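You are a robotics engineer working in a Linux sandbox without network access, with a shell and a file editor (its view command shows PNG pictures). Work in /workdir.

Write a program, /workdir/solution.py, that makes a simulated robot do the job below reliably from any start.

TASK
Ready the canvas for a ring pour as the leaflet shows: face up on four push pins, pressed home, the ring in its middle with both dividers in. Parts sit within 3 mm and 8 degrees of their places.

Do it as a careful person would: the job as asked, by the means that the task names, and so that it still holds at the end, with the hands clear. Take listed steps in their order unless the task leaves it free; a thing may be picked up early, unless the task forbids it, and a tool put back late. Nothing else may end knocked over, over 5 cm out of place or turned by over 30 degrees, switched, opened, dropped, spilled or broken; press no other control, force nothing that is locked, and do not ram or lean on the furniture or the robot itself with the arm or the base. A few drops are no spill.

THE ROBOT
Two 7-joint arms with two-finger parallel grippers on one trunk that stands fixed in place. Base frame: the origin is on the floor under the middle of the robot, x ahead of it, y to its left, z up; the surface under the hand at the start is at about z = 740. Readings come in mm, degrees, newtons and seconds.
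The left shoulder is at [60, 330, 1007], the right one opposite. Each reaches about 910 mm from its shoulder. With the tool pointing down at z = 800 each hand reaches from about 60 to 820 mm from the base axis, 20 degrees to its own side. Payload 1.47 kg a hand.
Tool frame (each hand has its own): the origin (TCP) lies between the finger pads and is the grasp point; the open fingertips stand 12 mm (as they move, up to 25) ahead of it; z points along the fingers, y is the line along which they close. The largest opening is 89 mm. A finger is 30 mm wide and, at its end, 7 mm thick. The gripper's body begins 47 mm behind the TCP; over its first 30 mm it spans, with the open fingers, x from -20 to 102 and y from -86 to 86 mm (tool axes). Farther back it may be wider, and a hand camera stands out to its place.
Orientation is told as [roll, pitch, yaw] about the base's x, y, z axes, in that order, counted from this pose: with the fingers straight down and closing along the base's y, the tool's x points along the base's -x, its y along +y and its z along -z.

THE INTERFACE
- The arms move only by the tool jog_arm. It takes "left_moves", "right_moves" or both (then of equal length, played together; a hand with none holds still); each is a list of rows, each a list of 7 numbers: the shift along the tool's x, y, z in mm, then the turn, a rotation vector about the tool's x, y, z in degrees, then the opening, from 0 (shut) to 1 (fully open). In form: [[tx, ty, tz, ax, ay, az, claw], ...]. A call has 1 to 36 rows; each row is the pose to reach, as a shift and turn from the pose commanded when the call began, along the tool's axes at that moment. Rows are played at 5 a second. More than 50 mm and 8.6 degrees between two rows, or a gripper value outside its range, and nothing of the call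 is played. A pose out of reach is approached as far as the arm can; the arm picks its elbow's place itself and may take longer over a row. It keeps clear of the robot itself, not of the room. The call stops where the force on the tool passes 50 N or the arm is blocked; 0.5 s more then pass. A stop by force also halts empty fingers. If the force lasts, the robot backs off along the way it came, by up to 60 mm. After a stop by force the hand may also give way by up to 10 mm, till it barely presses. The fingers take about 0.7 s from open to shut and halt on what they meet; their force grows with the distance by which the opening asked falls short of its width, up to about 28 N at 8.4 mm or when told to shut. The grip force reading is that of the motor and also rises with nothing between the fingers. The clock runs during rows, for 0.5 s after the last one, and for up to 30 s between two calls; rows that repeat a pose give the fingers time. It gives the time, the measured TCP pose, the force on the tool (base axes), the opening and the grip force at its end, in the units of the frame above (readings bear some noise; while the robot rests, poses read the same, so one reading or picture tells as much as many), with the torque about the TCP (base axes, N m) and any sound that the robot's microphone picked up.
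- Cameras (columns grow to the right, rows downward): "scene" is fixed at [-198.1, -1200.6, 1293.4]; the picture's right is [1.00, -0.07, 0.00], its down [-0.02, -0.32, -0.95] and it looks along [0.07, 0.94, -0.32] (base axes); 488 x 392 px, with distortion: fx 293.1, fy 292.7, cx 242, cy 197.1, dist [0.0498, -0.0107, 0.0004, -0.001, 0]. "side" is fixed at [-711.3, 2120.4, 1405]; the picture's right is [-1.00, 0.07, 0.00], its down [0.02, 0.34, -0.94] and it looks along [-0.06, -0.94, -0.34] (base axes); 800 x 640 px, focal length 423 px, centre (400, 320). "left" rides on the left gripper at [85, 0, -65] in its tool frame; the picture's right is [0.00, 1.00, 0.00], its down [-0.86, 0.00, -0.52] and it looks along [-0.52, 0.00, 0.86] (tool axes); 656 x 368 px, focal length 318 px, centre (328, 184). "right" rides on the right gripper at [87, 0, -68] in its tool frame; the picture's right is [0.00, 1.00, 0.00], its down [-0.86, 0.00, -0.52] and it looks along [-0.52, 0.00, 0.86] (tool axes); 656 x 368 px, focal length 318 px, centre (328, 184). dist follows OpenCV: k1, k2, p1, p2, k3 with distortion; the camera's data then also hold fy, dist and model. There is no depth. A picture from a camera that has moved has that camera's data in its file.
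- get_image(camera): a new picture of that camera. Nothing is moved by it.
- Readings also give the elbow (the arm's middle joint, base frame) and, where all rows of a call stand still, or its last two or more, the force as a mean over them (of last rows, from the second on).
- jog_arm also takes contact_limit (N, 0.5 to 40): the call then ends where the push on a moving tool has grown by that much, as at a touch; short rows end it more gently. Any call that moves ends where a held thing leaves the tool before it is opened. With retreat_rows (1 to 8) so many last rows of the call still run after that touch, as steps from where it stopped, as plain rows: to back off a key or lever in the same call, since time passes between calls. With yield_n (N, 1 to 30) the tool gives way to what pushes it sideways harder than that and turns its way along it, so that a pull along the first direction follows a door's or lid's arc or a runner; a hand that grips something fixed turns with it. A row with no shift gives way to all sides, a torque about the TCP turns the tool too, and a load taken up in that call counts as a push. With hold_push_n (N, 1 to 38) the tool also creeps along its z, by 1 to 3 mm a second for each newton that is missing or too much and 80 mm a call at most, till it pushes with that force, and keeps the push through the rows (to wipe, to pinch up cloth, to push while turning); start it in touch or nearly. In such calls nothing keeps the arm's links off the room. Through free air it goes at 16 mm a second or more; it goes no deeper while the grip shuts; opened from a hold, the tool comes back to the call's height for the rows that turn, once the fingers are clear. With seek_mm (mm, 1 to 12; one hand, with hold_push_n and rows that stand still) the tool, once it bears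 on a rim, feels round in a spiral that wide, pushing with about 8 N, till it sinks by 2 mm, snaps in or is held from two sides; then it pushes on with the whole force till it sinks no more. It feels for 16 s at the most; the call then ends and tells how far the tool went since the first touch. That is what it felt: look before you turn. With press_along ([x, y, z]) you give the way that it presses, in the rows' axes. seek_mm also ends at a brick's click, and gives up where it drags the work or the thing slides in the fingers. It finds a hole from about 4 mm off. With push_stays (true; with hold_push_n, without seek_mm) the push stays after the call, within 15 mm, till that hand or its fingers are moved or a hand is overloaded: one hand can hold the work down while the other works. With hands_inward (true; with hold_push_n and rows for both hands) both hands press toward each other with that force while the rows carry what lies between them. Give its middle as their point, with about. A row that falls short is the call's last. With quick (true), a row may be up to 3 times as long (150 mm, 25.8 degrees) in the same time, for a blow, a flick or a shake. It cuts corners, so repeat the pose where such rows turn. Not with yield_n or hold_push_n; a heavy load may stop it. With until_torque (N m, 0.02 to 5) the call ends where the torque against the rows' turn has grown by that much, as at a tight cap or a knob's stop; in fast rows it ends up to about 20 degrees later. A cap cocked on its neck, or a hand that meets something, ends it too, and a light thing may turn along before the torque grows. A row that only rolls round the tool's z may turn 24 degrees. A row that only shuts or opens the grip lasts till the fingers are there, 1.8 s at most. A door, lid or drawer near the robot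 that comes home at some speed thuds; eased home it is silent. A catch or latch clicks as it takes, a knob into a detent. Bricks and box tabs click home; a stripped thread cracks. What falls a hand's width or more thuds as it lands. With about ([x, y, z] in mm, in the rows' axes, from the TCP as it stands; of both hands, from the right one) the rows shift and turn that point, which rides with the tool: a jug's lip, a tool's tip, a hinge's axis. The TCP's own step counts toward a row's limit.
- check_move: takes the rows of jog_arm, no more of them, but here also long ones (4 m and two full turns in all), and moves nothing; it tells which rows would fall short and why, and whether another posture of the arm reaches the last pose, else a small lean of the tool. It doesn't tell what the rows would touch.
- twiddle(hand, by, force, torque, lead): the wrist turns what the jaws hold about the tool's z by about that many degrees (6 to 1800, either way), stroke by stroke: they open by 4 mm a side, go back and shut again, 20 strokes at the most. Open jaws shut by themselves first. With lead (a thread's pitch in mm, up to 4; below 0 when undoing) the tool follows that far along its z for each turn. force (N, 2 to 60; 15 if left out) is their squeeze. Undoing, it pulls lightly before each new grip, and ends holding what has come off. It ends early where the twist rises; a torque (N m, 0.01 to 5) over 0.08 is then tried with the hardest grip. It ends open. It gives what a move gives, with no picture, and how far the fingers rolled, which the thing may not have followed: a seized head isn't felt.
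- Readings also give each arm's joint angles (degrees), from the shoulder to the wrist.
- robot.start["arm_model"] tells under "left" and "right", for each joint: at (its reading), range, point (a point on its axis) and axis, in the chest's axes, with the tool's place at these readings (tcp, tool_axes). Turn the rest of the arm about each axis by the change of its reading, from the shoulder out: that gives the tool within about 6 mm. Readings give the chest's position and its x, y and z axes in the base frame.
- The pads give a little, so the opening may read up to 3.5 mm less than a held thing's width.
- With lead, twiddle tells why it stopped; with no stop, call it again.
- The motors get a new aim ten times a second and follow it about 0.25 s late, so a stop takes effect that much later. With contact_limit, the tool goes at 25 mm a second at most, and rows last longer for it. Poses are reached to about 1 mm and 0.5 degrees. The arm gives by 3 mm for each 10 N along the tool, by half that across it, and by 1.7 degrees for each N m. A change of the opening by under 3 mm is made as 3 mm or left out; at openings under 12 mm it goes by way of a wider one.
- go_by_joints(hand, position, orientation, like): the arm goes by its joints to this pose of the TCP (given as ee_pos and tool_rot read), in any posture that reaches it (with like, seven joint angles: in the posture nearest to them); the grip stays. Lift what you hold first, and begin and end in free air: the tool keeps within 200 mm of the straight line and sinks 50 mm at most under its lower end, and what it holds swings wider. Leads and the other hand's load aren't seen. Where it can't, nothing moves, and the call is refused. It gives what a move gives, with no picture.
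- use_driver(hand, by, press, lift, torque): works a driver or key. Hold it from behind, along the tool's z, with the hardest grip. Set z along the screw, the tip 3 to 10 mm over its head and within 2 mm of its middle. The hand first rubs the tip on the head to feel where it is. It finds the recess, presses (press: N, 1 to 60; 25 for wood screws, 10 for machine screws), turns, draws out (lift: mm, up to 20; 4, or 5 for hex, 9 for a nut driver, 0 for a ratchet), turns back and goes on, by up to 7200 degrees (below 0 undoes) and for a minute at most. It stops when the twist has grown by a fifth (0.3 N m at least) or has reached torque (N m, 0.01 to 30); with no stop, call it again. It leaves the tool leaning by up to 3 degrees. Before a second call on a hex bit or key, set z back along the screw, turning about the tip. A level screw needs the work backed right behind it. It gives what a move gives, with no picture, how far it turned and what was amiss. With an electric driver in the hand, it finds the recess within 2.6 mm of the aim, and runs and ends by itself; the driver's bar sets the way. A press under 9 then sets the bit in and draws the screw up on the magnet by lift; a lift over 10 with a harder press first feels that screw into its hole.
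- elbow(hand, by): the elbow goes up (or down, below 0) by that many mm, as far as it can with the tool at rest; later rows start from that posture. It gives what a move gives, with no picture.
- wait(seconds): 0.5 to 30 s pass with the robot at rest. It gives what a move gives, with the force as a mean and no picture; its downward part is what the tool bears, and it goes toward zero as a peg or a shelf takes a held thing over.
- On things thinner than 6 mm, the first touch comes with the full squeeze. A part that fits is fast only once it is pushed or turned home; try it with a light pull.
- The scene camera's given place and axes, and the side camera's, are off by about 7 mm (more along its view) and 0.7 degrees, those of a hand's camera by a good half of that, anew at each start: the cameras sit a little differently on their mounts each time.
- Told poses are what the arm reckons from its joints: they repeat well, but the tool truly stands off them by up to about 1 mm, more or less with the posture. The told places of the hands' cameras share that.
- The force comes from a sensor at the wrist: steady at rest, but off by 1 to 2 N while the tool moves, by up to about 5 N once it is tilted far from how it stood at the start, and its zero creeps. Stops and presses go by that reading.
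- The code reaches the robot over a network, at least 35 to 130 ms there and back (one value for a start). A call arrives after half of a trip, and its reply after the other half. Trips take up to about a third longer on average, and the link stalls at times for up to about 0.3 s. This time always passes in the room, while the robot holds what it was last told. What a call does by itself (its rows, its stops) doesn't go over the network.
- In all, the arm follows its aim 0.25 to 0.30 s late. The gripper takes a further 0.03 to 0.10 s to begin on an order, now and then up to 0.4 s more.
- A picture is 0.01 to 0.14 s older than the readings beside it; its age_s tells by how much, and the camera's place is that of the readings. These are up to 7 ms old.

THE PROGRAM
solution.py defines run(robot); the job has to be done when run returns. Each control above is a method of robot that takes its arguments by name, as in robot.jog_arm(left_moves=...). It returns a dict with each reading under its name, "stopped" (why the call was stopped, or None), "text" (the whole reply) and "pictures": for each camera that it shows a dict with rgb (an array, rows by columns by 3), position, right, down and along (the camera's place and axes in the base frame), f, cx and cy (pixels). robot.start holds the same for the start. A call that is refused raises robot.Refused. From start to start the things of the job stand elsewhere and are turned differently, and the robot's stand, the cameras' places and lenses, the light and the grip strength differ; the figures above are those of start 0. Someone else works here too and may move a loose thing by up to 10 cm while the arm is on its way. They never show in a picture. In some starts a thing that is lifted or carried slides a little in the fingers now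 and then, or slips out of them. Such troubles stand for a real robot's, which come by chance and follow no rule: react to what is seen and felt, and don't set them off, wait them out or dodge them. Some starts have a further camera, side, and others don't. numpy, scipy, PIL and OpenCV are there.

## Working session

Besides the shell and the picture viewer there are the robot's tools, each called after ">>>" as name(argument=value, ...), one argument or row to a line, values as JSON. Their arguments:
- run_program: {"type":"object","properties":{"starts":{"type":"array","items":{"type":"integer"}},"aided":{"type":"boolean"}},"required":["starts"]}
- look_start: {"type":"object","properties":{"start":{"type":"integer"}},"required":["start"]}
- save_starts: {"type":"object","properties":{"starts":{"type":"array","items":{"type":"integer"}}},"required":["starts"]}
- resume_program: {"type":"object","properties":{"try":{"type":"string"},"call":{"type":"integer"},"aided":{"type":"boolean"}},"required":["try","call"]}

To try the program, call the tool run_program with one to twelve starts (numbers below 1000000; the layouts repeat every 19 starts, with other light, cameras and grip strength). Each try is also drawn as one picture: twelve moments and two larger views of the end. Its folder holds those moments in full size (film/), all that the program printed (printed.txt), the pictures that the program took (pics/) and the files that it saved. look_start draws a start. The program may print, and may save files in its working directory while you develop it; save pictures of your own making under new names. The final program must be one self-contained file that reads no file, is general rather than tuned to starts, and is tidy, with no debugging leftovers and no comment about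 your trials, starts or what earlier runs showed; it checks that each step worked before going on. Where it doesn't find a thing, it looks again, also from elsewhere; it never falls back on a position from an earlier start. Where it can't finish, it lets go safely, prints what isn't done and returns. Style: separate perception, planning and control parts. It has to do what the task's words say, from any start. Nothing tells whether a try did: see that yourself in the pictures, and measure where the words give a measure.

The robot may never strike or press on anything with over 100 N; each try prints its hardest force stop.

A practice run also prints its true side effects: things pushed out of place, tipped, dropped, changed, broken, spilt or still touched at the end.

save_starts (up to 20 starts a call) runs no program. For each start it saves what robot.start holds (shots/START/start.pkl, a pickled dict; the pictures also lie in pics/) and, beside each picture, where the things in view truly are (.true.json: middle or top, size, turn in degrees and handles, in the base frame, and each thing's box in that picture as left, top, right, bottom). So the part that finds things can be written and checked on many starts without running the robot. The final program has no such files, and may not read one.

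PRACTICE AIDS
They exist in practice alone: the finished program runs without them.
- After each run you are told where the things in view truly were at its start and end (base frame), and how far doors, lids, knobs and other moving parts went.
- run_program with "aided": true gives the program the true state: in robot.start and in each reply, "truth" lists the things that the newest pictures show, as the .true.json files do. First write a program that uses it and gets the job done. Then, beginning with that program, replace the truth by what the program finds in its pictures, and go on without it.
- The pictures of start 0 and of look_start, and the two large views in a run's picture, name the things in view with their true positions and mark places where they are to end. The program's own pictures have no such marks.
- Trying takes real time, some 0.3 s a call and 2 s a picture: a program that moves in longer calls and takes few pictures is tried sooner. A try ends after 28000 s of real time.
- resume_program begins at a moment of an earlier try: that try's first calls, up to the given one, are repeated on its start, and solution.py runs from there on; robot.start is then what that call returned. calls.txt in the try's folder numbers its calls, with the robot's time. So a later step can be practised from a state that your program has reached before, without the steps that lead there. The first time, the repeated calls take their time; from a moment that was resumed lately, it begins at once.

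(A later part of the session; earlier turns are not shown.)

```bash
cd /workdir && grep -nE "DEBUG|log\(|pickle|open\(" solution.py; cat mkf.py; sed -n 1,300p src/g_arm.py
```

```text
152:        shades = np.log(np.minimum(balanced, 255 * mount.gains.min()) + 8)    # what is overexposed stays white
327:    shade = np.log(np.maximum(view.grey, np.percentile(view.grey, 40)) + 8)
341:    found, normals, good = find_edges(view, np.log(view.rgb[..., 2] + 8), points, tangents, outwards, reach, 0.05)
609:        return points, *find_edges(view, np.log(view.grey + 8), points, tangents, outwards, reach, 0.03)
613:        shade = np.log((cv2.GaussianBlur(view.grey, (0, 0), 0.7) + 8) / (np.percentile(view.grey, 70) + 8))
633:            shade = np.log(view.grey + 8)
643:        return np.median(np.abs(np.log(ratios))) < 0.25
import re,ast
parts=[open(f'/workdir/src/{n}.py').read().strip('\n') for n in 'a_head a_const b_geom c_vision d_parts e_kin f_plan g_arm h_job i_run'.split()]
text=parts[0]+'\n\n'+'\n\n\n'.join(parts[1:])+'\n'
text='\n'.join(l for l in text.split('\n') if not re.search(r'(?<![\w.])(log|trace|truth)\(|# DEBUG',l))
text=re.sub(r'\n{4,}','\n\n\n',text)
ast.parse(text); open('/workdir/solution.py','w').write(text); print(text.count('\n'),'lines; longest',max(map(len,text.split('\n'))))
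# ======================================================================================
# Control: an arm
# ======================================================================================

class Arm:
    """One arm: moves to poses given in the base frame, and keeps its latest readings."""

    MAX_ROWS = 36
    HOME = (np.zeros(3), np.eye(3))

    def __init__(self, robot, name):
        self.robot, self.name = robot, name
        self.side = 1.0 if name == "left" else -1.0
        self.kinematics = Kinematics(robot.start, name)
        self.reply = robot.start
        self.other = None            # the other arm
        self.mount = Mount()
        self.offset = np.zeros(3)    # where this arm reckons things to be, less where they are
        self.load = None             # the part in the fingers, in the tool frame
        self.gripped = 0.0           # its width
        self.opening = min(self.width, FULL_OPENING)
        self.aim = self.pose         # the pose last commanded
        self.snapped = False         # whether a snap has been heard

    def reading(self, key):
        return np.array(self.reply[f"{self.name}_{key}"], float)

    @property
    def position(self):
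        return self.reading("ee_pos") - self.offset

    @property
    def axes(self):
        roll, pitch, yaw = self.reading("tool_rot")
        return tool_axes(yaw, pitch, roll)

    @property
    def pose(self):
        return self.position, self.axes

    @property
    def joints(self):
        return self.reading("joint angles")

    @property
    def force(self):
        return self.reading("ft_force")

    @property
    def width(self):
        return float(self.reading("grip_width"))

    @property
    def holds(self):
        return self.load is not None and self.width > (self.opening + self.gripped) / 2

    @property
    def held(self):
        return self.load.carried(self.HOME, self.pose)

    def take(self, part):
        self.load, self.gripped = part.carried(self.pose, self.HOME), self.width

    def correct(self, error):
        """Takes into account that the arm reckons things to be further by that much than they are."""
        self.offset, self.aim = self.offset + error, (self.aim[0] - error, self.aim[1])

    def pose_for(self, centre, axes):
        """The tool pose that gives the held part this pose."""
        tool = axes @ self.load.axes.T
        return centre - tool @ self.load.centre, tool

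    def steered(self, position, axes):
        """The aim that brings the tool to a pose, given how it lags behind its present aim."""
        return position + self.aim[0] - self.position, self.aim[1] @ self.axes.T @ axes

    def listen(self, reply):
        self.reply = self.other.reply = reply
        self.snapped |= "snap" in reply["text"].partition("heard")[2]

    def play(self, poses, **options):
        """Runs through poses, one a row; a third entry of a pose is its opening. Tells if it was stopped."""
        while poses:
            origin, axes = self.aim
            rows = []
            for pose in poses[:self.MAX_ROWS]:
                spin = rotvec(axes.T @ pose[1])
                if np.linalg.norm(spin) > 150:
                    break
                if len(pose) > 2:
                    self.opening = pose[2]
                claw = float(np.clip(self.opening / FULL_OPENING, 0, 1))
                rows.append([float(v) for v in (*(axes.T @ (pose[0] - origin)), *spin, claw)])
            self.listen(self.robot.jog_arm(**{f"{self.name}_moves": rows}, **options))
            trace(self, rows, options)
            stopped = self.reply["stopped"]
            if stopped and "left the tool" in stopped:
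                loser = self.other if f"{self.other.name} hand" in stopped else self
                if loser.load is not None:
                    loser.load, self.aim = None, self.pose
                    raise Miss(f"what the {loser.name} hand held has slipped out")
            if stopped:
                self.aim = (self.position, axes) if "contact_limit" in options else self.pose
                return True
            self.aim, poses = tuple(poses[len(rows) - 1][:2]), poses[len(rows):]
        return False

    def follow(self, poses):
        """Runs through poses in free air."""
        if self.play(poses):
            raise Miss(f"the {self.name} hand was stopped on its way")
        if np.linalg.norm(self.position - self.aim[0]) > 12 or np.linalg.norm(rotvec(self.axes.T @ self.aim[1])) > 5:
            self.aim = self.pose
            raise Miss(f"the {self.name} hand didn't reach its aim")

    def route(self, position, axes, speed, spin):
        """The rows to a pose, turning the wrist the way round that its range allows."""
        goal = (np.asarray(position, float), axes)
        swing, twist = swing_and_twist(self.aim[1], axes)
        laps = 0
        if abs(twist) > 5 and min(gap(self.other.position, end) for end in (self.aim[0], goal[0])) > 280:
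            short, long = (abs(self.kinematics.follow(path_between(self.aim, goal, 12, n), self.joints)[0][6])
                           for n in (0, -np.sign(twist)))
            laps = -np.sign(twist) if short > 160 and long < short else 0
        angle = np.hypot(np.linalg.norm(swing), twist + 360 * laps)
        seconds = max(np.linalg.norm(goal[0] - self.aim[0]) / speed, angle / spin)
        return path_between(self.aim, goal, max(1, int(np.ceil(seconds * 5))), laps, ease=True)

    def move(self, position, axes=None, opening=None, speed=145.0, spin=25.0):
        """A move through free air; speed in mm/s, spin in degrees/s."""
        if opening is not None:
            self.opening = opening
        self.follow(self.route(position, self.aim[1] if axes is None else axes, speed, spin))

    def shift(self, by, **options):
        self.move(self.aim[0] + by, **options)

    def rise(self, z=TRAVEL_Z, speed=100.0):
        if self.aim[0][2] < z - 1:
            self.move(self.kinematics.drawn_in(at_height(self.aim[0], z), self.aim[1]), speed=speed)

    def travel(self, position, axes, height=TRAVEL_Z, **options):
        """Goes up to a safe height, across, and down to a pose."""
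        self.rise(height)
        over = self.kinematics.drawn_in(at_height(position, height), axes)
        if position[2] < height - 3:
            self.move(over, axes, **options)
        if position[2] < TRAVEL_Z and gap(over, position) > 1:
            self.move(self.kinematics.drawn_in(at_height(position, TRAVEL_Z), axes), axes, **options)
        self.move(position, axes, **options)

    def approach(self, position, axes, way, stages=(14.0, 6.0, 0.0)):
        """Comes up to a pose along a direction in stages, each of which makes good the last one's error."""
        for distance in stages:
            self.move(*self.steered(position - distance * way, axes), speed=60.0)

    def settle(self, position, axes):
        """Corrects the tool's pose again and again, until it is very near to the given one."""
        for _ in range(5):
            if np.linalg.norm(self.position - position) < 0.45:
                break
            aim, aim_axes = self.steered(position, axes)
            self.follow([(0.3 * self.aim[0] + 0.7 * aim, aim_axes)] * 2)

    def touch(self, by, limit, speed=10.0):
        """Goes along a shift until the push has grown by limit. Tells whether it touched."""
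        count = max(1, int(np.ceil(np.linalg.norm(by) / speed * 5)))
        return self.play(path_between(self.aim, (self.aim[0] + by, self.aim[1]), count), contact_limit=limit)

    def descend(self, grip, distance):
        """Brings the open fingers up to a grip, feeling their way for the last of that distance."""
        position, axes = grip.pose
        self.opening = grip.opening
        self.approach(position - distance * axes[:, 2], axes, axes[:, 2], (8.0, 0.0))
        self.touch(position - self.position, 4.0, speed=15.0)
        if (position - self.position) @ axes[:, 2] > grip.play:
            raise Fumble("a finger came down on something")

    def drag(self, spot, by, axes, opening, push):
        """Sets the fingertips on a spot of a thing and slides it along; without a push, they only hook into it."""
        self.travel(spot + (finger_reach(opening) + 35) * EZ, axes, height=950, opening=opening)
        if not self.touch(-55 * EZ, 2.0, speed=15.0):
            raise Miss("there was nothing to slide")
        if push:
            self.play([self.aim] * 3 + self.route(self.aim[0] + by, axes, 25.0, 12.0), hold_push_n=push)
        else:
            self.shift(3 * EZ)
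            self.touch(by, 15.0, speed=25.0)
        self.aim = self.pose
        self.shift(45 * EZ, speed=60.0)

    def bear_down(self, position, axes, step):
        """One step down, which keeps the tool over a pose although the arm gives sideways under load."""
        aim, aim_axes = self.steered(position, axes)
        aim = at_height(0.2 * self.aim[0] + 0.8 * aim, self.aim[0][2] - step)
        if self.position[2] - self.aim[0][2] > 2.0:
            aim += 0.25 * step * level(self.kinematics.points[0] - position)
        if self.play([(aim, path_between(self.aim, (aim, aim_axes), 4)[2][1])] * 2):
            raise Miss(f"the {self.name} hand was stopped as it pushed")

    def unload(self):
        """Takes the push off the tool, which stays where it is."""
        self.play(path_between(self.aim, self.pose, 6))

    def grip(self, opening):
        """Opens or shuts the fingers."""
        self.opening = opening
        if self.play([self.aim] * 4):
            self.play([self.aim] * 4)

    def grips(self, width):
        return max(width - 5.0, (self.opening + width) / 2) < self.width < width + 2.0

    def close_on(self, part, width, name, opening=0.0):
        """Shuts the fingers on a part, which they push into their middle."""
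        self.grip(opening)
        if not self.grips(width):
            raise Fumble(f"the fingers missed {name}")
        closing = self.axes[:, 1]
        self.take(part.placed(part.centre - closing * ((part.middle - self.position) @ closing)))

    def release(self, opening):
        self.load = None
        self.grip(opening)

    def rest(self, seconds=0.5):
        """Waits, and gives the mean force on the tool."""
        self.listen(self.robot.wait(seconds=seconds))
        trace(self, [], {"rest": seconds})
        return self.force

    def unwind(self, position, axes):
        """Goes to a high pose in the elbow-up posture, whatever posture the arm has now."""
        like = self.kinematics.natural(position, axes)
        foreseen = self.kinematics.follow(path_between(self.aim, (position, axes), 12), self.joints)[0]
        if like is None or np.abs(foreseen - like).max() < 35:
            self.move(position, axes)
            if like is None or np.abs(self.joints - like).max() < 35:
                return
        self.rise(position[2] - 60)
        angles = Rotation.from_matrix(axes @ TOOL_DOWN).as_euler("xyz", degrees=True)
        with suppress(self.robot.Refused):
            self.listen(self.robot.go_by_joints(hand=self.name, position=(position + self.offset).tolist(),
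                                                orientation=angles.tolist(), like=like.tolist()))
            trace(self, [], {"unwind": np.round(like)})
            self.aim = self.pose
        self.move(position, axes)

    def view(self):
        """A picture from the hand's camera, once the arm has come to rest."""
        self.rest()
        picture = self.robot.get_image(camera=self.name)["pictures"][self.name]
        fingers = box_corners(self.pose, gripper_boxes(self.width)[[0, 1, 2, 4, 5, 6]])
        return View(picture, self.mount, self.offset, fingers)

    def look(self, position, axes):
        self.move(position, axes)
        return self.view()
```

>>> run_program(
  starts=[116,117,118,119,120,121,122,123,124,125,126,127],
)

```text
start 116: the program ran to its end; ended at 658 s after 465 calls; force stops 0; side effects: pour pin2 on the floor; picture: runs/049_start116/film.png
truly, at the start (base frame, mm): primed canvas middle [472.0, 40.0, 755.0], turned -90.0 degrees; pouring ring middle [364.0, -225.0, 769.0], turned 98.0 degrees; pink divider middle [513.0, -150.0, 776.0], turned 0.0 degrees; teal divider middle [513.0, -220.0, 776.0], turned 0.0 degrees; push pin middle [535.0, 197.0, 755.0], turned 20.0 degrees; push pin middle [433.0, 385.0, 755.0], turned 95.0 degrees; push pin middle [294.0, 116.0, 755.0], turned 167.0 degrees; push pin middle [340.0, 59.0, 755.0], turned -112.0 degrees; canvas work board middle [450.0, 40.0, 751.0], turned -90.0 degrees; leaflet middle [757.0, 36.0, 873.0], turned -81.0 degrees
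truly, at the end (base frame, mm): primed canvas middle [472.0, 40.0, 755.0], turned -89.0 degrees; pouring ring middle [364.0, -225.0, 769.0], turned 98.0 degrees; pink divider middle [513.0, -150.0, 776.0], turned 0.0 degrees; teal divider middle [513.0, -220.0, 776.0], turned 0.0 degrees; push pin middle [385.0, 125.0, 770.0], turned 101.0 degrees; push pin middle [557.0, 127.0, 771.0], turned 96.0 degrees; push pin middle [345.0, 526.0, 9.0], turned -29.0 degrees; push pin middle [559.0, -45.0, 770.0], turned 98.0 degrees; teal mailer left inner wall middle [435.0, -631.0, 741.0], turned to 0.0 degrees (shut 90.0, open 0.0); teal mailer left wall top middle [435.0, -665.0, 741.0], turned to 0.0 degrees (shut 90.0, open 0.0); teal mailer left outer wall middle [435.0, -700.0, 741.0], turned to -0.0 degrees (shut 90.0, open 0.0)
truly, parts that move: teal mailer left inner wall turns from 90 (shut) to 0 (open) degrees: 0 at the start, 0 to 0 on the way, 0 at the end; teal mailer left wall top turns from 90 (shut) to 0 (open) degrees: 0 at the start, 0 to 0 on the way, 0 at the end; teal mailer left outer wall turns from 90 (shut) to 0 (open) degrees: -0 at the start, -0 to -0 on the way, -0 at the end
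Stopped, as no loose pin was found. Not done: the pin at the near right corner; turning the canvas face up; standing the ring in the canvas's middle; putting the pink divider in; putting the teal divider in; checking the ring and its dividers.

start 117: the program ran to its end; ended at 879 s after 543 calls; force stops 0; side effects: none; picture: runs/049_start117/film.png
truly, at the start (base frame, mm): primed canvas middle [465.0, -21.0, 755.0], turned -89.0 degrees; pouring ring middle [459.0, -337.0, 769.0], turned -6.0 degrees; pink divider middle [507.0, -211.0, 776.0], turned 1.0 degrees; teal divider middle [508.0, -281.0, 776.0], turned 1.0 degrees; push pin middle [388.0, 200.0, 755.0], turned -148.0 degrees; push pin middle [453.0, 330.0, 755.0], turned 37.0 degrees; push pin middle [445.0, 286.0, 755.0], turned 62.0 degrees; leaflet middle [733.0, 117.0, 873.0], turned -90.0 degrees; canvas work board middle [443.0, -22.0, 751.0], turned -89.0 degrees
truly, at the end (base frame, mm): primed canvas middle [455.0, -29.0, 777.0], turned -90.0 degrees; pouring ring middle [456.0, -29.0, 809.0], turned -2.0 degrees; pink divider middle [456.0, -30.0, 818.0], turned -92.0 degrees; teal divider middle [456.0, -29.0, 818.0], turned -2.0 degrees; push pin middle [369.0, -115.0, 762.0], turned 98.0 degrees; teal mailer left inner wall middle [435.0, -631.0, 741.0], turned to 0.0 degrees (shut 90.0, open 0.0); teal mailer left wall top middle [435.0, -665.0, 741.0], turned to 0.0 degrees (shut 90.0, open 0.0); teal mailer left outer wall middle [435.0, -700.0, 741.0], turned to -0.0 degrees (shut 90.0, open 0.0); teal mailer left front ear middle [348.0, -710.0, 741.0], turned to -0.0 degrees (shut 90.0, open 0.0); teal mailer left back ear middle [522.0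, -710.0, 741.0], turned to 0.0 degrees (shut 90.0, open 0.0)
truly, parts that move: teal mailer left inner wall turns from 90 (shut) to 0 (open) degrees: 0 at the start, 0 to 0 on the way, 0 at the end; teal mailer left wall top turns from 90 (shut) to 0 (open) degrees: 0 at the start, 0 to 0 on the way, 0 at the end; teal mailer left outer wall turns from 90 (shut) to 0 (open) degrees: -0 at the start, -0 to -0 on the way, -0 at the end; teal mailer left front ear turns from 90 (shut) to 0 (open) degrees: -0 at the start, -0 to -0 on the way, -0 at the end; teal mailer left back ear turns from 90 (shut) to 0 (open) degrees: 0 at the start, 0 to 0 on the way, 0 at the end; teal mailer left lid wing turns from 90 (shut) to 0 (open) degrees: 0 at the start, 0 to 0 on the way, 0 at the end

start 118: the program ran to its end; ended at 933 s after 582 calls; force stops 0; side effects: none; picture: runs/049_start118/film.png
truly, at the start (base frame, mm): primed canvas middle [465.0, 82.0, 755.0], turned -91.0 degrees; pouring ring middle [324.0, -160.0, 769.0], turned -170.0 degrees; pink divider middle [504.0, -109.0, 776.0], turned -1.0 degrees; teal divider middle [503.0, -179.0, 776.0], turned -1.0 degrees; push pin middle [330.0, 342.0, 755.0], turned -109.0 degrees; push pin middle [320.0, 47.0, 755.0], turned -107.0 degrees; push pin middle [496.0, 407.0, 755.0], turned -154.0 degrees; push pin middle [327.0, 107.0, 755.0], turned 109.0 degrees; canvas work board middle [443.0, 82.0, 751.0], turned -91.0 degrees
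truly, at the end (base frame, mm): primed canvas middle [461.0, 76.0, 777.0], turned -90.0 degrees; pouring ring middle [462.0, 76.0, 809.0], turned 179.0 degrees; pink divider middle [462.0, 76.0, 818.0], turned -91.0 degrees; teal divider middle [462.0, 77.0, 818.0], turned -1.0 degrees; push pin middle [375.0, -10.0, 762.0], turned 100.0 degrees; teal mailer left inner wall middle [435.0, -581.0, 741.0], turned to 0.0 degrees (shut 90.0, open 0.0); teal mailer left wall top middle [435.0, -615.0, 741.0], turned to 0.0 degrees (shut 90.0, open 0.0); teal mailer left outer wall middle [435.0, -650.0, 741.0], turned to -0.0 degrees (shut 90.0, open 0.0); teal mailer left front ear middle [348.0, -660.0, 741.0], turned to -0.0 degrees (shut 90.0, open 0.0)
truly, parts that move: teal mailer left inner wall turns from 90 (shut) to 0 (open) degrees: 0 at the start, 0 to 0 on the way, 0 at the end; teal mailer left wall top turns from 90 (shut) to 0 (open) degrees: 0 at the start, 0 to 0 on the way, 0 at the end; teal mailer left outer wall turns from 90 (shut) to 0 (open) degrees: -0 at the start, -0 to -0 on the way, -0 at the end; teal mailer left front ear turns from 90 (shut) to 0 (open) degrees: -0 at the start, -0 to -0 on the way, -0 at the end

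start 119: the program ran to its end; ended at 1019 s after 635 calls; force stops 0; side effects: none; picture: runs/049_start119/film.png
truly, at the start (base frame, mm): primed canvas middle [472.0, -60.0, 755.0], turned -90.0 degrees; pouring ring middle [433.0, -279.0, 769.0], turned -152.0 degrees; pink divider middle [513.0, -250.0, 776.0], turned 0.0 degrees; teal divider middle [513.0, -320.0, 776.0], turned 0.0 degrees; push pin middle [603.0, 62.0, 755.0], turned -30.0 degrees; push pin middle [475.0, 273.0, 755.0], turned 117.0 degrees; push pin middle [468.0, 98.0, 755.0], turned 83.0 degrees; push pin middle [586.0, 163.0, 755.0], turned 173.0 degrees; canvas work board middle [450.0, -60.0, 751.0], turned -90.0 degrees; leaflet middle [758.0, -10.0, 873.0], turned -84.0 degrees
truly, at the end (base frame, mm): primed canvas middle [467.0, -66.0, 778.0], turned -90.0 degrees; pouring ring middle [468.0, -67.0, 810.0], turned -180.0 degrees; pink divider middle [468.0, -68.0, 818.0], turned -90.0 degrees; teal divider middle [468.0, -67.0, 818.0], turned 0.0 degrees; push pin middle [553.0, -153.0, 763.0], turned 59.0 degrees; push pin middle [382.0, 20.0, 762.0], turned 78.0 degrees; push pin middle [381.0, -152.0, 762.0], turned 79.0 degrees; push pin middle [554.0, 19.0, 762.0], turned 102.0 degrees; teal mailer left inner wall middle [435.0, -731.0, 741.0], turned to 0.0 degrees (shut 90.0, open 0.0); teal mailer left wall top middle [435.0, -765.0, 741.0], turned to 0.0 degrees (shut 90.0, open 0.0); teal mailer left outer wall middle [435.0, -800.0, 741.0], turned to -0.0 degrees (shut 90.0, open 0.0)
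truly, parts that move: teal mailer left inner wall turns from 90 (shut) to 0 (open) degrees: 0 at the start, 0 to 0 on the way, 0 at the end; teal mailer left wall top turns from 90 (shut) to 0 (open) degrees: 0 at the start, 0 to 0 on the way, 0 at the end; teal mailer left outer wall turns from 90 (shut) to 0 (open) degrees: -0 at the start, -0 to -0 on the way, -0 at the end; teal mailer left front ear turns from 90 (shut) to 0 (open) degrees: -0 at the start, -0 to -0 on the way, -0 at the end

start 120: the program ran to its end; ended at 799 s after 518 calls; force stops 0; side effects: none; picture: runs/049_start120/film.png
truly, at the start (base frame, mm): primed canvas middle [516.0, -128.0, 755.0], turned -89.0 degrees; pouring ring middle [558.0, -478.0, 769.0], turned -179.0 degrees; pink divider middle [559.0, -317.0, 776.0], turned 1.0 degrees; teal divider middle [560.0, -387.0, 776.0], turned 1.0 degrees; push pin middle [589.0, 187.0, 755.0], turned 90.0 degrees; push pin middle [502.0, 190.0, 755.0], turned 115.0 degrees; push pin middle [367.0, 22.0, 755.0], turned -139.0 degrees; push pin middle [380.0, 87.0, 755.0], turned -127.0 degrees; canvas work board middle [494.0, -128.0, 751.0], turned -89.0 degrees; leaflet middle [803.0, -101.0, 873.0], turned -96.0 degrees
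truly, at the end (base frame, mm): primed canvas middle [510.0, -136.0, 777.0], turned -89.0 degrees; pouring ring middle [509.0, -137.0, 809.0], turned -180.0 degrees; pink divider middle [509.0, -136.0, 818.0], turned -89.0 degrees; teal divider middle [509.0, -136.0, 818.0], turned 0.0 degrees; push pin middle [424.0, -223.0, 762.0], turned 81.0 degrees; teal mailer left inner wall middle [485.0, -781.0, 741.0], turned to 0.0 degrees (shut 90.0, open 0.0); teal mailer left wall top middle [485.0, -815.0, 741.0], turned to 0.0 degrees (shut 90.0, open 0.0); teal mailer left front ear middle [399.0, -860.0, 741.0], turned to -0.0 degrees (shut 90.0, open 0.0); teal mailer left outer wall middle [485.0, -850.0, 741.0], turned to -0.0 degrees (shut 90.0, open 0.0)
truly, parts that move: teal mailer left inner wall turns from 90 (shut) to 0 (open) degrees: 0 at the start, 0 to 0 on the way, 0 at the end; teal mailer left wall top turns from 90 (shut) to 0 (open) degrees: 0 at the start, 0 to 0 on the way, 0 at the end; teal mailer left front ear turns from 90 (shut) to 0 (open) degrees: -0 at the start, -0 to -0 on the way, -0 at the end; teal mailer left outer wall turns from 90 (shut) to 0 (open) degrees: -0 at the start, -0 to -0 on the way, -0 at the end; teal mailer left back ear turns from 90 (shut) to 0 (open) degrees: 0 at the start, 0 to 0 on the way, 0 at the end; teal mailer left lid wing turns from 90 (shut) to 0 (open) degrees: 0 at the start, 0 to 0 on the way, 0 at the end

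start 121: the program ran to its end; ended at 1023 s after 630 calls; force stops 0; side effects: none; picture: runs/049_start121/film.png
truly, at the start (base frame, mm): primed canvas middle [470.0, 2.0, 755.0], turned -90.0 degrees; pouring ring middle [345.0, -175.0, 769.0], turned 160.0 degrees; pink divider middle [510.0, -188.0, 776.0], turned 0.0 degrees; teal divider middle [510.0, -258.0, 776.0], turned 0.0 degrees; push pin middle [318.0, 65.0, 755.0], turned 94.0 degrees; push pin middle [573.0, 167.0, 755.0], turned -126.0 degrees; push pin middle [540.0, 174.0, 755.0], turned -86.0 degrees; canvas work board middle [448.0, 2.0, 751.0], turned -90.0 degrees; leaflet middle [760.0, -21.0, 873.0], turned -96.0 degrees
truly, at the end (base frame, mm): primed canvas middle [465.0, -4.0, 778.0], turned -90.0 degrees; pouring ring middle [465.0, -3.0, 810.0], turned 178.0 degrees; pink divider middle [465.0, -3.0, 818.0], turned -92.0 degrees; teal divider middle [464.0, -3.0, 818.0], turned -2.0 degrees; push pin middle [379.0, -90.0, 762.0], turned 103.0 degrees; push pin middle [552.0, -90.0, 763.0], turned 81.0 degrees; teal mailer left inner wall middle [435.0, -681.0, 741.0], turned to 0.0 degrees (shut 90.0, open 0.0); teal mailer left wall top middle [435.0, -715.0, 741.0], turned to 0.0 degrees (shut 90.0, open 0.0)
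truly, parts that move: teal mailer left inner wall turns from 90 (shut) to 0 (open) degrees: 0 at the start, 0 to 0 on the way, 0 at the end; teal mailer left wall top turns from 90 (shut) to 0 (open) degrees: 0 at the start, 0 to 0 on the way, 0 at the end

start 122: the program ran to its end; ended at 892 s after 551 calls; force stops 0; side effects: none; picture: runs/049_start122/film.png
truly, at the start (base frame, mm): primed canvas middle [414.0, -71.0, 755.0], turned -90.0 degrees; pouring ring middle [303.0, -319.0, 769.0], turned 34.0 degrees; pink divider middle [454.0, -261.0, 776.0], turned 0.0 degrees; teal divider middle [454.0, -331.0, 776.0], turned 0.0 degrees; push pin middle [450.0, 275.0, 755.0], turned 11.0 degrees; push pin middle [261.0, 25.0, 755.0], turned -88.0 degrees; push pin middle [273.0, 203.0, 755.0], turned 98.0 degrees; push pin middle [345.0, 270.0, 755.0], turned 85.0 degrees; canvas work board middle [392.0, -71.0, 751.0], turned -90.0 degrees; leaflet middle [719.0, -52.0, 873.0], turned -92.0 degrees
truly, at the end (base frame, mm): primed canvas middle [413.0, -78.0, 777.0], turned -90.0 degrees; pouring ring middle [414.0, -80.0, 809.0], turned -2.0 degrees; pink divider middle [415.0, -80.0, 818.0], turned -92.0 degrees; teal divider middle [415.0, -80.0, 818.0], turned -2.0 degrees; push pin middle [500.0, -164.0, 762.0], turned 78.0 degrees; push pin middle [327.0, -165.0, 762.0], turned 80.0 degrees; teal mailer left inner wall middle [385.0, -731.0, 741.0], turned to 0.0 degrees (shut 90.0, open 0.0); teal mailer left wall top middle [385.0, -765.0, 741.0], turned to 0.0 degrees (shut 90.0, open 0.0); teal mailer left outer wall middle [385.0, -800.0, 741.0], turned to -0.0 degrees (shut 90.0, open 0.0); teal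 mailer left front ear middle [299.0, -810.0, 741.0], turned to -0.0 degrees (shut 90.0, open 0.0)
truly, parts that move: teal mailer left inner wall turns from 90 (shut) to 0 (open) degrees: 0 at the start, 0 to 0 on the way, 0 at the end; teal mailer left outer wall turns from 90 (shut) to 0 (open) degrees: -0 at the start, -0 to -0 on the way, -0 at the end; teal mailer left front ear turns from 90 (shut) to 0 (open) degrees: -0 at the start, -0 to -0 on the way, -0 at the end; teal mailer left wall top turns from 90 (shut) to 0 (open) degrees: 0 at the start, 0 to 0 on the way, 0 at the end

start 123: the program ran to its end; ended at 828 s after 540 calls; force stops 0; side effects: none; picture: runs/049_start123/film.png
truly, at the start (base frame, mm): primed canvas middle [513.0, -3.0, 755.0], turned -90.0 degrees; pouring ring middle [535.0, -325.0, 769.0], turned -54.0 degrees; pink divider middle [554.0, -193.0, 776.0], turned 0.0 degrees; teal divider middle [554.0, -263.0, 776.0], turned 0.0 degrees; push pin middle [586.0, 188.0, 755.0], turned 61.0 degrees; push pin middle [555.0, 302.0, 755.0], turned -5.0 degrees; push pin middle [588.0, 150.0, 755.0], turned 35.0 degrees; push pin middle [403.0, 192.0, 755.0], turned 109.0 degrees; canvas work board middle [491.0, -3.0, 751.0], turned -90.0 degrees; leaflet middle [812.0, -40.0, 873.0], turned -78.0 degrees
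truly, at the end (base frame, mm): primed canvas middle [510.0, -11.0, 777.0], turned -90.0 degrees; pouring ring middle [512.0, -12.0, 809.0], turned -91.0 degrees; pink divider middle [512.0, -12.0, 818.0], turned -91.0 degrees; teal divider middle [512.0, -12.0, 818.0], turned -1.0 degrees; push pin middle [425.0, -98.0, 762.0], turned 148.0 degrees; push pin middle [596.0, 76.0, 762.0], turned 78.0 degrees; push pin middle [597.0, -97.0, 762.0], turned 79.0 degrees; push pin middle [423.0, 74.0, 762.0], turned 78.0 degrees; teal mailer left inner wall middle [485.0, -681.0, 741.0], turned to 0.0 degrees (shut 90.0, open 0.0); teal mailer left wall top middle [485.0, -715.0, 741.0], turned to 0.0 degrees (shut 90.0, open 0.0)
truly, parts that move: teal mailer left inner wall turns from 90 (shut) to 0 (open) degrees: 0 at the start, 0 to 0 on the way, 0 at the end; teal mailer left wall top turns from 90 (shut) to 0 (open) degrees: 0 at the start, 0 to 0 on the way, 0 at the end; teal mailer left outer wall turns from 90 (shut) to 0 (open) degrees: -0 at the start, -0 to -0 on the way, -0 at the end; teal mailer left back ear turns from 90 (shut) to 0 (open) degrees: 0 at the start, 0 to 0 on the way, 0 at the end

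start 124: the program ran to its end; ended at 916 s after 580 calls; force stops 0; side effects: none; picture: runs/049_start124/film.png
truly, at the start (base frame, mm): primed canvas middle [466.0, -101.0, 755.0], turned -90.0 degrees; pouring ring middle [415.0, -373.0, 769.0], turned -166.0 degrees; pink divider middle [507.0, -290.0, 776.0], turned 0.0 degrees; teal divider middle [507.0, -360.0, 776.0], turned 0.0 degrees; push pin middle [445.0, 35.0, 755.0], turned 158.0 degrees; push pin middle [538.0, 140.0, 755.0], turned -31.0 degrees; push pin middle [506.0, 78.0, 755.0], turned 176.0 degrees; push pin middle [303.0, 44.0, 755.0], turned 103.0 degrees; canvas work board middle [444.0, -101.0, 751.0], turned -90.0 degrees
truly, at the end (base frame, mm): primed canvas middle [461.0, -101.0, 777.0], turned -103.0 degrees; pouring ring middle [462.0, -102.0, 809.0], turned 167.0 degrees; pink divider middle [461.0, -102.0, 818.0], turned -104.0 degrees; teal divider middle [461.0, -102.0, 818.0], turned -13.0 degrees; push pin middle [358.0, -166.0, 762.0], turned 62.0 degrees; teal mailer left inner wall middle [435.0, -781.0, 741.0], turned to 0.0 degrees (shut 90.0, open 0.0); teal mailer left wall top middle [435.0, -815.0, 741.0], turned to 0.0 degrees (shut 90.0, open 0.0)
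truly, parts that move: teal mailer left inner wall turns from 90 (shut) to 0 (open) degrees: 0 at the start, 0 to 0 on the way, 0 at the end; teal mailer left wall top turns from 90 (shut) to 0 (open) degrees: 0 at the start, 0 to 0 on the way, 0 at the end

start 125: the program ran to its end; ended at 813 s after 491 calls; force stops 0; side effects: none; picture: runs/049_start125/film.png
truly, at the start (base frame, mm): primed canvas middle [463.0, -163.0, 755.0], turned -90.0 degrees; pouring ring middle [324.0, -420.0, 769.0], turned 25.0 degrees; pink divider middle [502.0, -353.0, 776.0], turned 0.0 degrees; teal divider middle [502.0, -423.0, 776.0], turned 0.0 degrees; push pin middle [317.0, -36.0, 755.0], turned 137.0 degrees; push pin middle [401.0, -16.0, 755.0], turned 25.0 degrees; push pin middle [470.0, -16.0, 755.0], turned -38.0 degrees; push pin middle [506.0, 68.0, 755.0], turned 110.0 degrees; canvas work board middle [441.0, -163.0, 751.0], turned -90.0 degrees
truly, at the end (base frame, mm): primed canvas middle [460.0, -173.0, 778.0], turned -90.0 degrees; pouring ring middle [462.0, -172.0, 810.0], turned 1.0 degrees; pink divider middle [462.0, -172.0, 818.0], turned -89.0 degrees; teal divider middle [462.0, -173.0, 818.0], turned 1.0 degrees; push pin middle [374.0, -86.0, 762.0], turned 101.0 degrees; push pin middle [374.0, -259.0, 762.0], turned 79.0 degrees; push pin middle [547.0, -87.0, 762.0], turned 102.0 degrees; push pin middle [546.0, -259.0, 762.0], turned 78.0 degrees; teal mailer left inner wall middle [435.0, -781.0, 741.0], turned to 0.0 degrees (shut 90.0, open 0.0); teal mailer left wall top middle [435.0, -815.0, 741.0], turned to 0.0 degrees (shut 90.0, open 0.0); teal mailer left outer wall middle [435.0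, -850.0, 741.0], turned to -0.0 degrees (shut 90.0, open 0.0); teal mailer left front ear middle [349.0, -860.0, 741.0], turned to -0.0 degrees (shut 90.0, open 0.0); teal mailer left back ear middle [522.0, -860.0, 741.0], turned to 0.0 degrees (shut 90.0, open 0.0)
truly, parts that move: teal mailer left inner wall turns from 90 (shut) to 0 (open) degrees: 0 at the start, 0 to 0 on the way, 0 at the end; teal mailer left wall top turns from 90 (shut) to 0 (open) degrees: 0 at the start, 0 to 0 on the way, 0 at the end; teal mailer left outer wall turns from 90 (shut) to 0 (open) degrees: -0 at the start, -0 to -0 on the way, -0 at the end; teal mailer left front ear turns from 90 (shut) to 0 (open) degrees: -0 at the start, -0 to -0 on the way, -0 at the end; teal mailer left back ear turns from 90 (shut) to 0 (open) degrees: 0 at the start, 0 to 0 on the way, 0 at the end

start 126: the program ran to its end; ended at 879 s after 564 calls; force stops 0; side effects: none; picture: runs/049_start126/film.png
truly, at the start (base frame, mm): primed canvas middle [422.0, -10.0, 755.0], turned -90.0 degrees; pouring ring middle [337.0, -295.0, 769.0], turned -119.0 degrees; pink divider middle [463.0, -200.0, 776.0], turned 0.0 degrees; teal divider middle [463.0, -270.0, 776.0], turned 0.0 degrees; push pin middle [335.0, 191.0, 755.0], turned -124.0 degrees; push pin middle [523.0, 259.0, 755.0], turned 113.0 degrees; push pin middle [480.0, 234.0, 755.0], turned -23.0 degrees; leaflet middle [698.0, -84.0, 873.0], turned -94.0 degrees; canvas work board middle [400.0, -10.0, 751.0], turned -90.0 degrees
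truly, at the end (base frame, mm): primed canvas middle [418.0, -15.0, 778.0], turned -90.0 degrees; pouring ring middle [418.0, -14.0, 810.0], turned -91.0 degrees; pink divider middle [419.0, -14.0, 818.0], turned -91.0 degrees; teal divider middle [418.0, -15.0, 818.0], turned -1.0 degrees; push pin middle [503.0, -102.0, 762.0], turned 90.0 degrees; push pin middle [331.0, -101.0, 762.0], turned 76.0 degrees; teal mailer left inner wall middle [385.0, -681.0, 741.0], turned to 0.0 degrees (shut 90.0, open 0.0); teal mailer left wall top middle [385.0, -715.0, 741.0], turned to 0.0 degrees (shut 90.0, open 0.0); teal mailer left outer wall middle [385.0, -750.0, 741.0], turned to -0.0 degrees (shut 90.0, open 0.0)
truly, parts that move: teal mailer left inner wall turns from 90 (shut) to 0 (open) degrees: 0 at the start, 0 to 0 on the way, 0 at the end; teal mailer left wall top turns from 90 (shut) to 0 (open) degrees: 0 at the start, 0 to 0 on the way, 0 at the end; teal mailer left outer wall turns from 90 (shut) to 0 (open) degrees: -0 at the start, -0 to -0 on the way, -0 at the end

start 127: the program ran to its end; ended at 854 s after 533 calls; force stops 0; side effects: none; picture: runs/049_start127/film.png
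truly, at the start (base frame, mm): primed canvas middle [472.0, -60.0, 755.0], turned -90.0 degrees; pouring ring middle [542.0, -396.0, 769.0], turned -111.0 degrees; pink divider middle [513.0, -250.0, 776.0], turned 0.0 degrees; teal divider middle [513.0, -320.0, 776.0], turned 0.0 degrees; push pin middle [364.0, 83.0, 755.0], turned 141.0 degrees; push pin middle [447.0, 109.0, 755.0], turned 134.0 degrees; push pin middle [370.0, 267.0, 755.0], turned -27.0 degrees; push pin middle [511.0, 215.0, 755.0], turned 69.0 degrees; canvas work board middle [450.0, -60.0, 751.0], turned -90.0 degrees
truly, at the end (base frame, mm): primed canvas middle [469.0, -68.0, 777.0], turned -89.0 degrees; pouring ring middle [469.0, -68.0, 809.0], turned -89.0 degrees; pink divider middle [469.0, -68.0, 818.0], turned -89.0 degrees; teal divider middle [469.0, -67.0, 818.0], turned 1.0 degrees; push pin middle [384.0, -155.0, 762.0], turned 138.0 degrees; push pin middle [382.0, 17.0, 762.0], turned 103.0 degrees; teal mailer left inner wall middle [435.0, -731.0, 741.0], turned to 0.0 degrees (shut 90.0, open 0.0); teal mailer left wall top middle [435.0, -765.0, 741.0], turned to 0.0 degrees (shut 90.0, open 0.0)
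truly, parts that move: teal mailer left inner wall turns from 90 (shut) to 0 (open) degrees: 0 at the start, 0 to 0 on the way, 0 at the end; teal mailer left wall top turns from 90 (shut) to 0 (open) degrees: 0 at the start, 0 to 0 on the way, 0 at the end; teal mailer left outer wall turns from 90 (shut) to 0 (open) degrees: -0 at the start, -0 to -0 on the way, -0 at the end; teal mailer left back ear turns from 90 (shut) to 0 (open) degrees: 0 at the start, 0 to 0 on the way, 0 at the end; teal mailer left lid wing turns from 90 (shut) to 0 (open) degrees: 0 at the start, 0 to 0 on the way, 0 at the end
```

View /workdir/runs/049_start116/film.png

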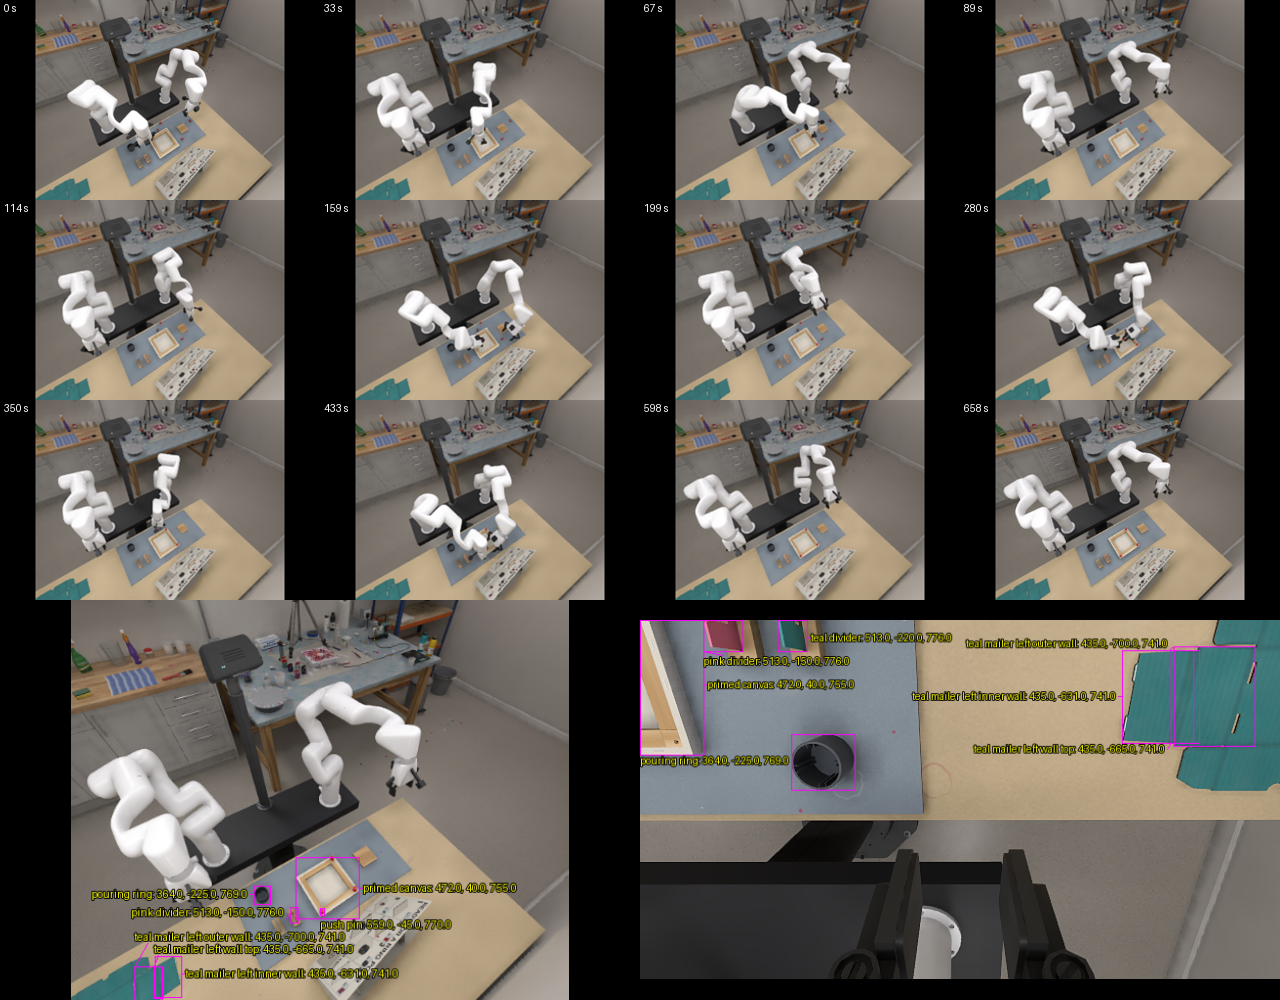

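```bash
cd /workdir && ls runs/049_start116; ls runs/049_start116/pics | grep png | tr '\n' ' '; awk '$2>95 && $2<480' runs/049_start116/calls.txt | tr '\n' ';' | sed 's/ s / /g; s/jog_arm/j/g; s/get_image/I/g; s/wait/w/g'
```

```text
calls.txt
film
film.png
pics
printed.txt
solution.py
000_left.png 000_right.png 000_scene.png 000_side.png 007_left.png 012_right.png 017_left.png 021_left.png 025_left.png 029_left.png 033_left.png 042_right.png 046_right.png 050_right.png 054_right.png 058_right.png 066_left.png 071_right.png 076_left.png 080_left.png 084_left.png 090_left.png 105_left.png 107_right.png 122_right.png 124_left.png 155_left.png 158_left.png 163_left.png 168_left.png 182_left.png 185_left.png 188_left.png 194_left.png 209_left.png 212_right.png 226_right.png 228_left.png 257_left.png 260_left.png 263_left.png 269_left.png 284_left.png 287_left.png 292_left.png 307_left.png 309_right.png 322_right.png 324_left.png 351_left.png 354_left.png 357_left.png 361_left.png 370_left.png 374_left.png 377_left.png 381_left.png 390_left.png 394_left.png 397_left.png 401_left.png 409_left.png 412_left.png 416_left.png 419_left.png 427_left.png 430_left.png 433_left.png 436_left.png 445_left.png 448_left.png 451_left.png 454_left.png 462_left.png 466_left.png 469_left.png 472_left.png 480_left.png 483_left.png 486_left.png 489_left.png 498_left.png 501_left.png 504_left.png 507_left.png 54 97.2 j;55 98.2 w;56 98.2 I;57 101.0 j;58 103.6 j;59 104.7 w;60 104.7 I;61 107.5 j;62 108.5 w;63 108.6 I;64 113.0 j;65 114.0 w;66 114.1 I;67 116.0 j;68 119.8 j;69 121.0 j;70 122.0 w;71 122.0 I;72 123.4 j;73 124.2 j;74 126.4 j;75 128.0 j;76 129.2 j;77 134.6 j;78 135.6 j;79 138.0 j;80 143.0 j;81 144.2 j;82 145.2 w;83 145.2 I;84 146.3 w;85 146.4 I;86 147.4 j;87 148.2 j;88 148.9 j;89 150.7 j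;90 152.3 j;91 153.9 j;92 155.3 j;93 156.3 j;94 158.1 j;95 158.9 j;96 161.9 j;97 162.9 w;98 163.0 I;99 164.0 w;100 164.1 I;101 165.2 j;102 165.9 j;103 166.7 j;104 167.7 j;105 168.7 j;106 169.7 j;107 170.7 j;108 171.7 j;109 172.7 j;110 173.7 j;111 174.7 j;112 175.7 j;113 176.7 j;114 177.6 j;115 178.6 j;116 179.6 j;117 181.4 j;118 183.0 j;119 184.4 j;120 186.2 j;121 187.4 j;122 191.0 go_by_joints;123 191.8 j;124 193.3 j;125 198.6 j;126 199.6 w;127 199.7 I;128 203.0 j;129 204.0 w;130 204.0 I;131 210.1 j;132 212.7 j;133 213.7 w;134 213.7 I;135 215.6 j;136 218.0 j;137 219.2 j;138 220.2 w;139 220.3 I;140 221.8 w;141 223.6 j;142 225.0 j;143 226.4 j;144 228.2 j;145 229.6 j;146 231.2 j;147 232.6 j;148 234.9 go_by_joints;149 235.7 j;150 236.8 w;151 236.8 I;152 239.3 j;153 240.4 w;154 240.4 I;155 244.8 j;156 245.9 w;157 245.9 I;158 247.8 j;159 249.2 j;160 250.4 j;161 251.5 w;162 251.5 I;163 252.3 j;164 253.1 j;165 255.3 j;166 256.9 j;167 258.1 j;168 259.7 j;169 265.7 j;170 268.3 j;171 269.3 j;172 271.8 j;173 276.6 j;174 277.8 j;175 278.8 w;176 278.9 I;177 279.9 w;178 280.0 I;179 281.0 j;180 281.8 j;181 282.5 j;182 284.3 j;183 285.9 j;184 287.5 j;185 288.9 j;186 289.9 j;187 291.7 j;188 292.5 j;189 295.5 j;190 296.5 w;191 296.6 I;192 297.6 w;193 297.6 I;194 298.6 j;195 299.4 j;196 300.2 j;197 301.2 j;198 302.1 j;199 303.1 j;200 304.1 j;201 305.1 j;202 306.1 j;203 307.1 j;204 308.1 j;205 309.1 j;206 310.1 j;207 311.1 j;208 312.1 j;209 313.0 j;210 314.8 j;211 316.4 j;212 317.8 j;213 319.6 j;214 320.8 j;215 324.6 go_by_joints;216 325.4 j;217 327.0 j;218 332.2 j;219 333.3 w;220 333.3 I;221 336.2 j;222 337.3 w;223 337.3 I;224 341.7 j;225 342.8 w;226 342.8 I;227 345.0 j;228 347.6 j;229 348.8 j;230 349.9 w;231 349.9 I;232 351.3 j;233 352.1 j;234 354.2 j;235 356.0 j;236 357.3 j;237 363.3 j;238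 364.3 j;239 366.2 j;240 367.0 j;241 368.6 j;242 370.4 j;243 374.9 j;244 375.9 w;245 376.0 I;246 380.4 j;247 381.4 w;248 381.5 I;249 383.3 j;250 384.8 j;251 386.0 j;252 387.1 w;253 387.1 I;254 388.5 j;255 389.3 j;256 391.4 j;257 393.0 j;258 394.3 j;259 400.1 j;260 402.7 j;261 403.6 j;262 406.0 j;263 410.8 j;264 411.8 j;265 412.9 w;266 412.9 I;267 414.0 w;268 414.0 I;269 415.0 j;270 415.8 j;271 416.6 j;272 418.4 j;273 419.9 j;274 421.5 j;275 423.0 j;276 424.0 j;277 425.4 j;278 426.2 j;279 428.8 j;280 429.8 w;281 429.8 I;282 430.9 w;283 430.9 I;284 431.9 j;285 432.7 j;286 433.5 j;287 434.5 j;288 435.5 j;289 436.5 j;290 437.5 j;291 438.5 j;292 439.4 j;293 440.4 j;294 441.4 j;295 442.4 j;296 443.4 j;297 444.4 j;298 445.4 j;299 446.4 j;300 448.2 j;301 449.8 j;302 451.1 j;303 452.9 j;304 457.3 j;305 458.9 j;306 464.1 j;307 465.2 w;308 465.2 I;309 466.9 j;310 467.9 w;311 468.0 I;312 470.4 j;313 471.4 w;314 471.5 I;315 473.8 go_by_joints;316 475.4 j;317 476.4 w;318 476.5 I;319 478.1 w;320 479.9 j;
```

```bash
cd /workdir && python - <<'E'
from PIL import Image, ImageDraw
names='076 155 158 163 168 182 185 188'.split()
W=Image.new('RGB',(1312,368*4))
for i,n in enumerate(names):
    im=Image.open(f'runs/049_start116/pics/{n}_left.png').convert('RGB'); ImageDraw.Draw(im).text((5,5),n,fill='yellow'); W.paste(im,((i%2)*656,(i//2)*368))
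W.save('v/m116.png')
E
```

```text
(no output)
```

View /workdir/v/m116.png

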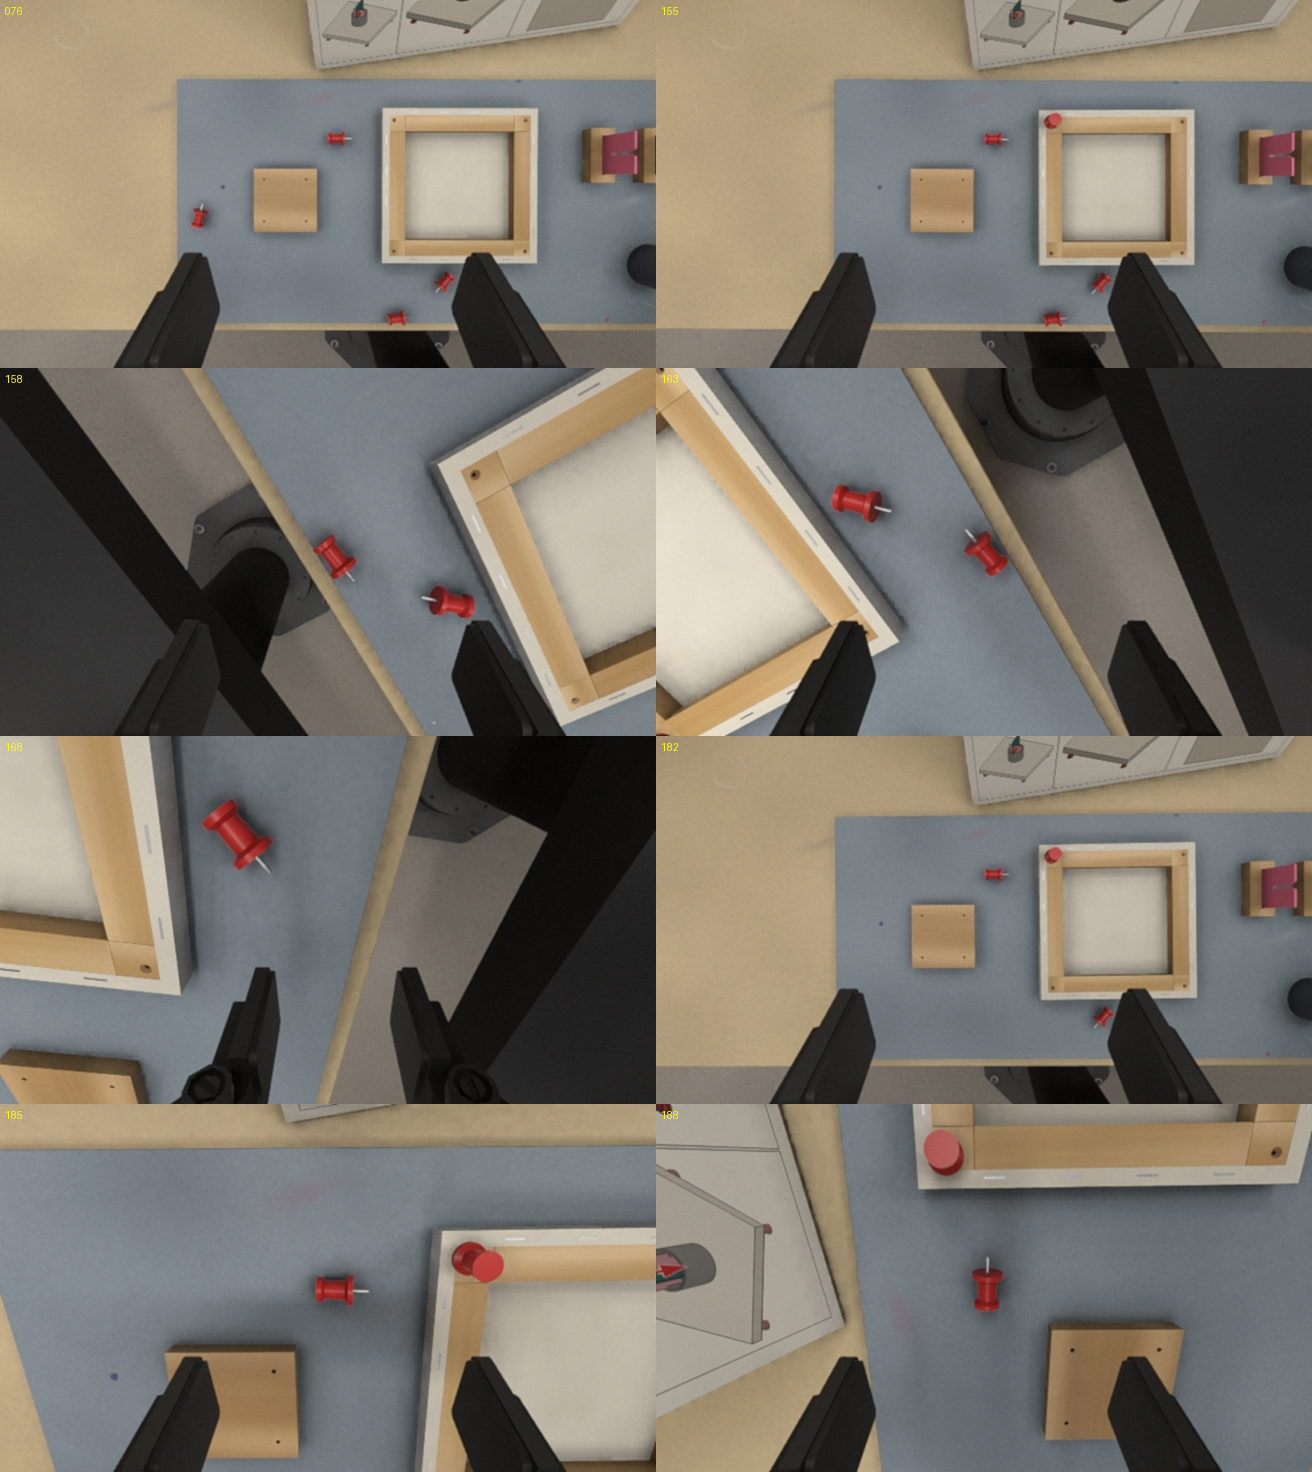

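```bash
cd /workdir && cat > solution.py <<'E'
def run(robot):
    s=robot.start
    print(s['time_s'],s['left_ee_pos'],s['left_tool_rot'],s['left_grip_width'],s['left_ft_force'],s['text'][-200:] if 'heard' in s['text'] else '')
    for k in range(3):
        r=robot.get_image(camera='left')
        print(r['time_s'],[(t['centre'],t.get('tilt')) for t in r.get('truth',[]) if 'push' in t['name']])
        r=robot.wait(seconds=1.5)
        print(r['text'].partition('heard')[2][:80])
E
```

```text
(no output)
```

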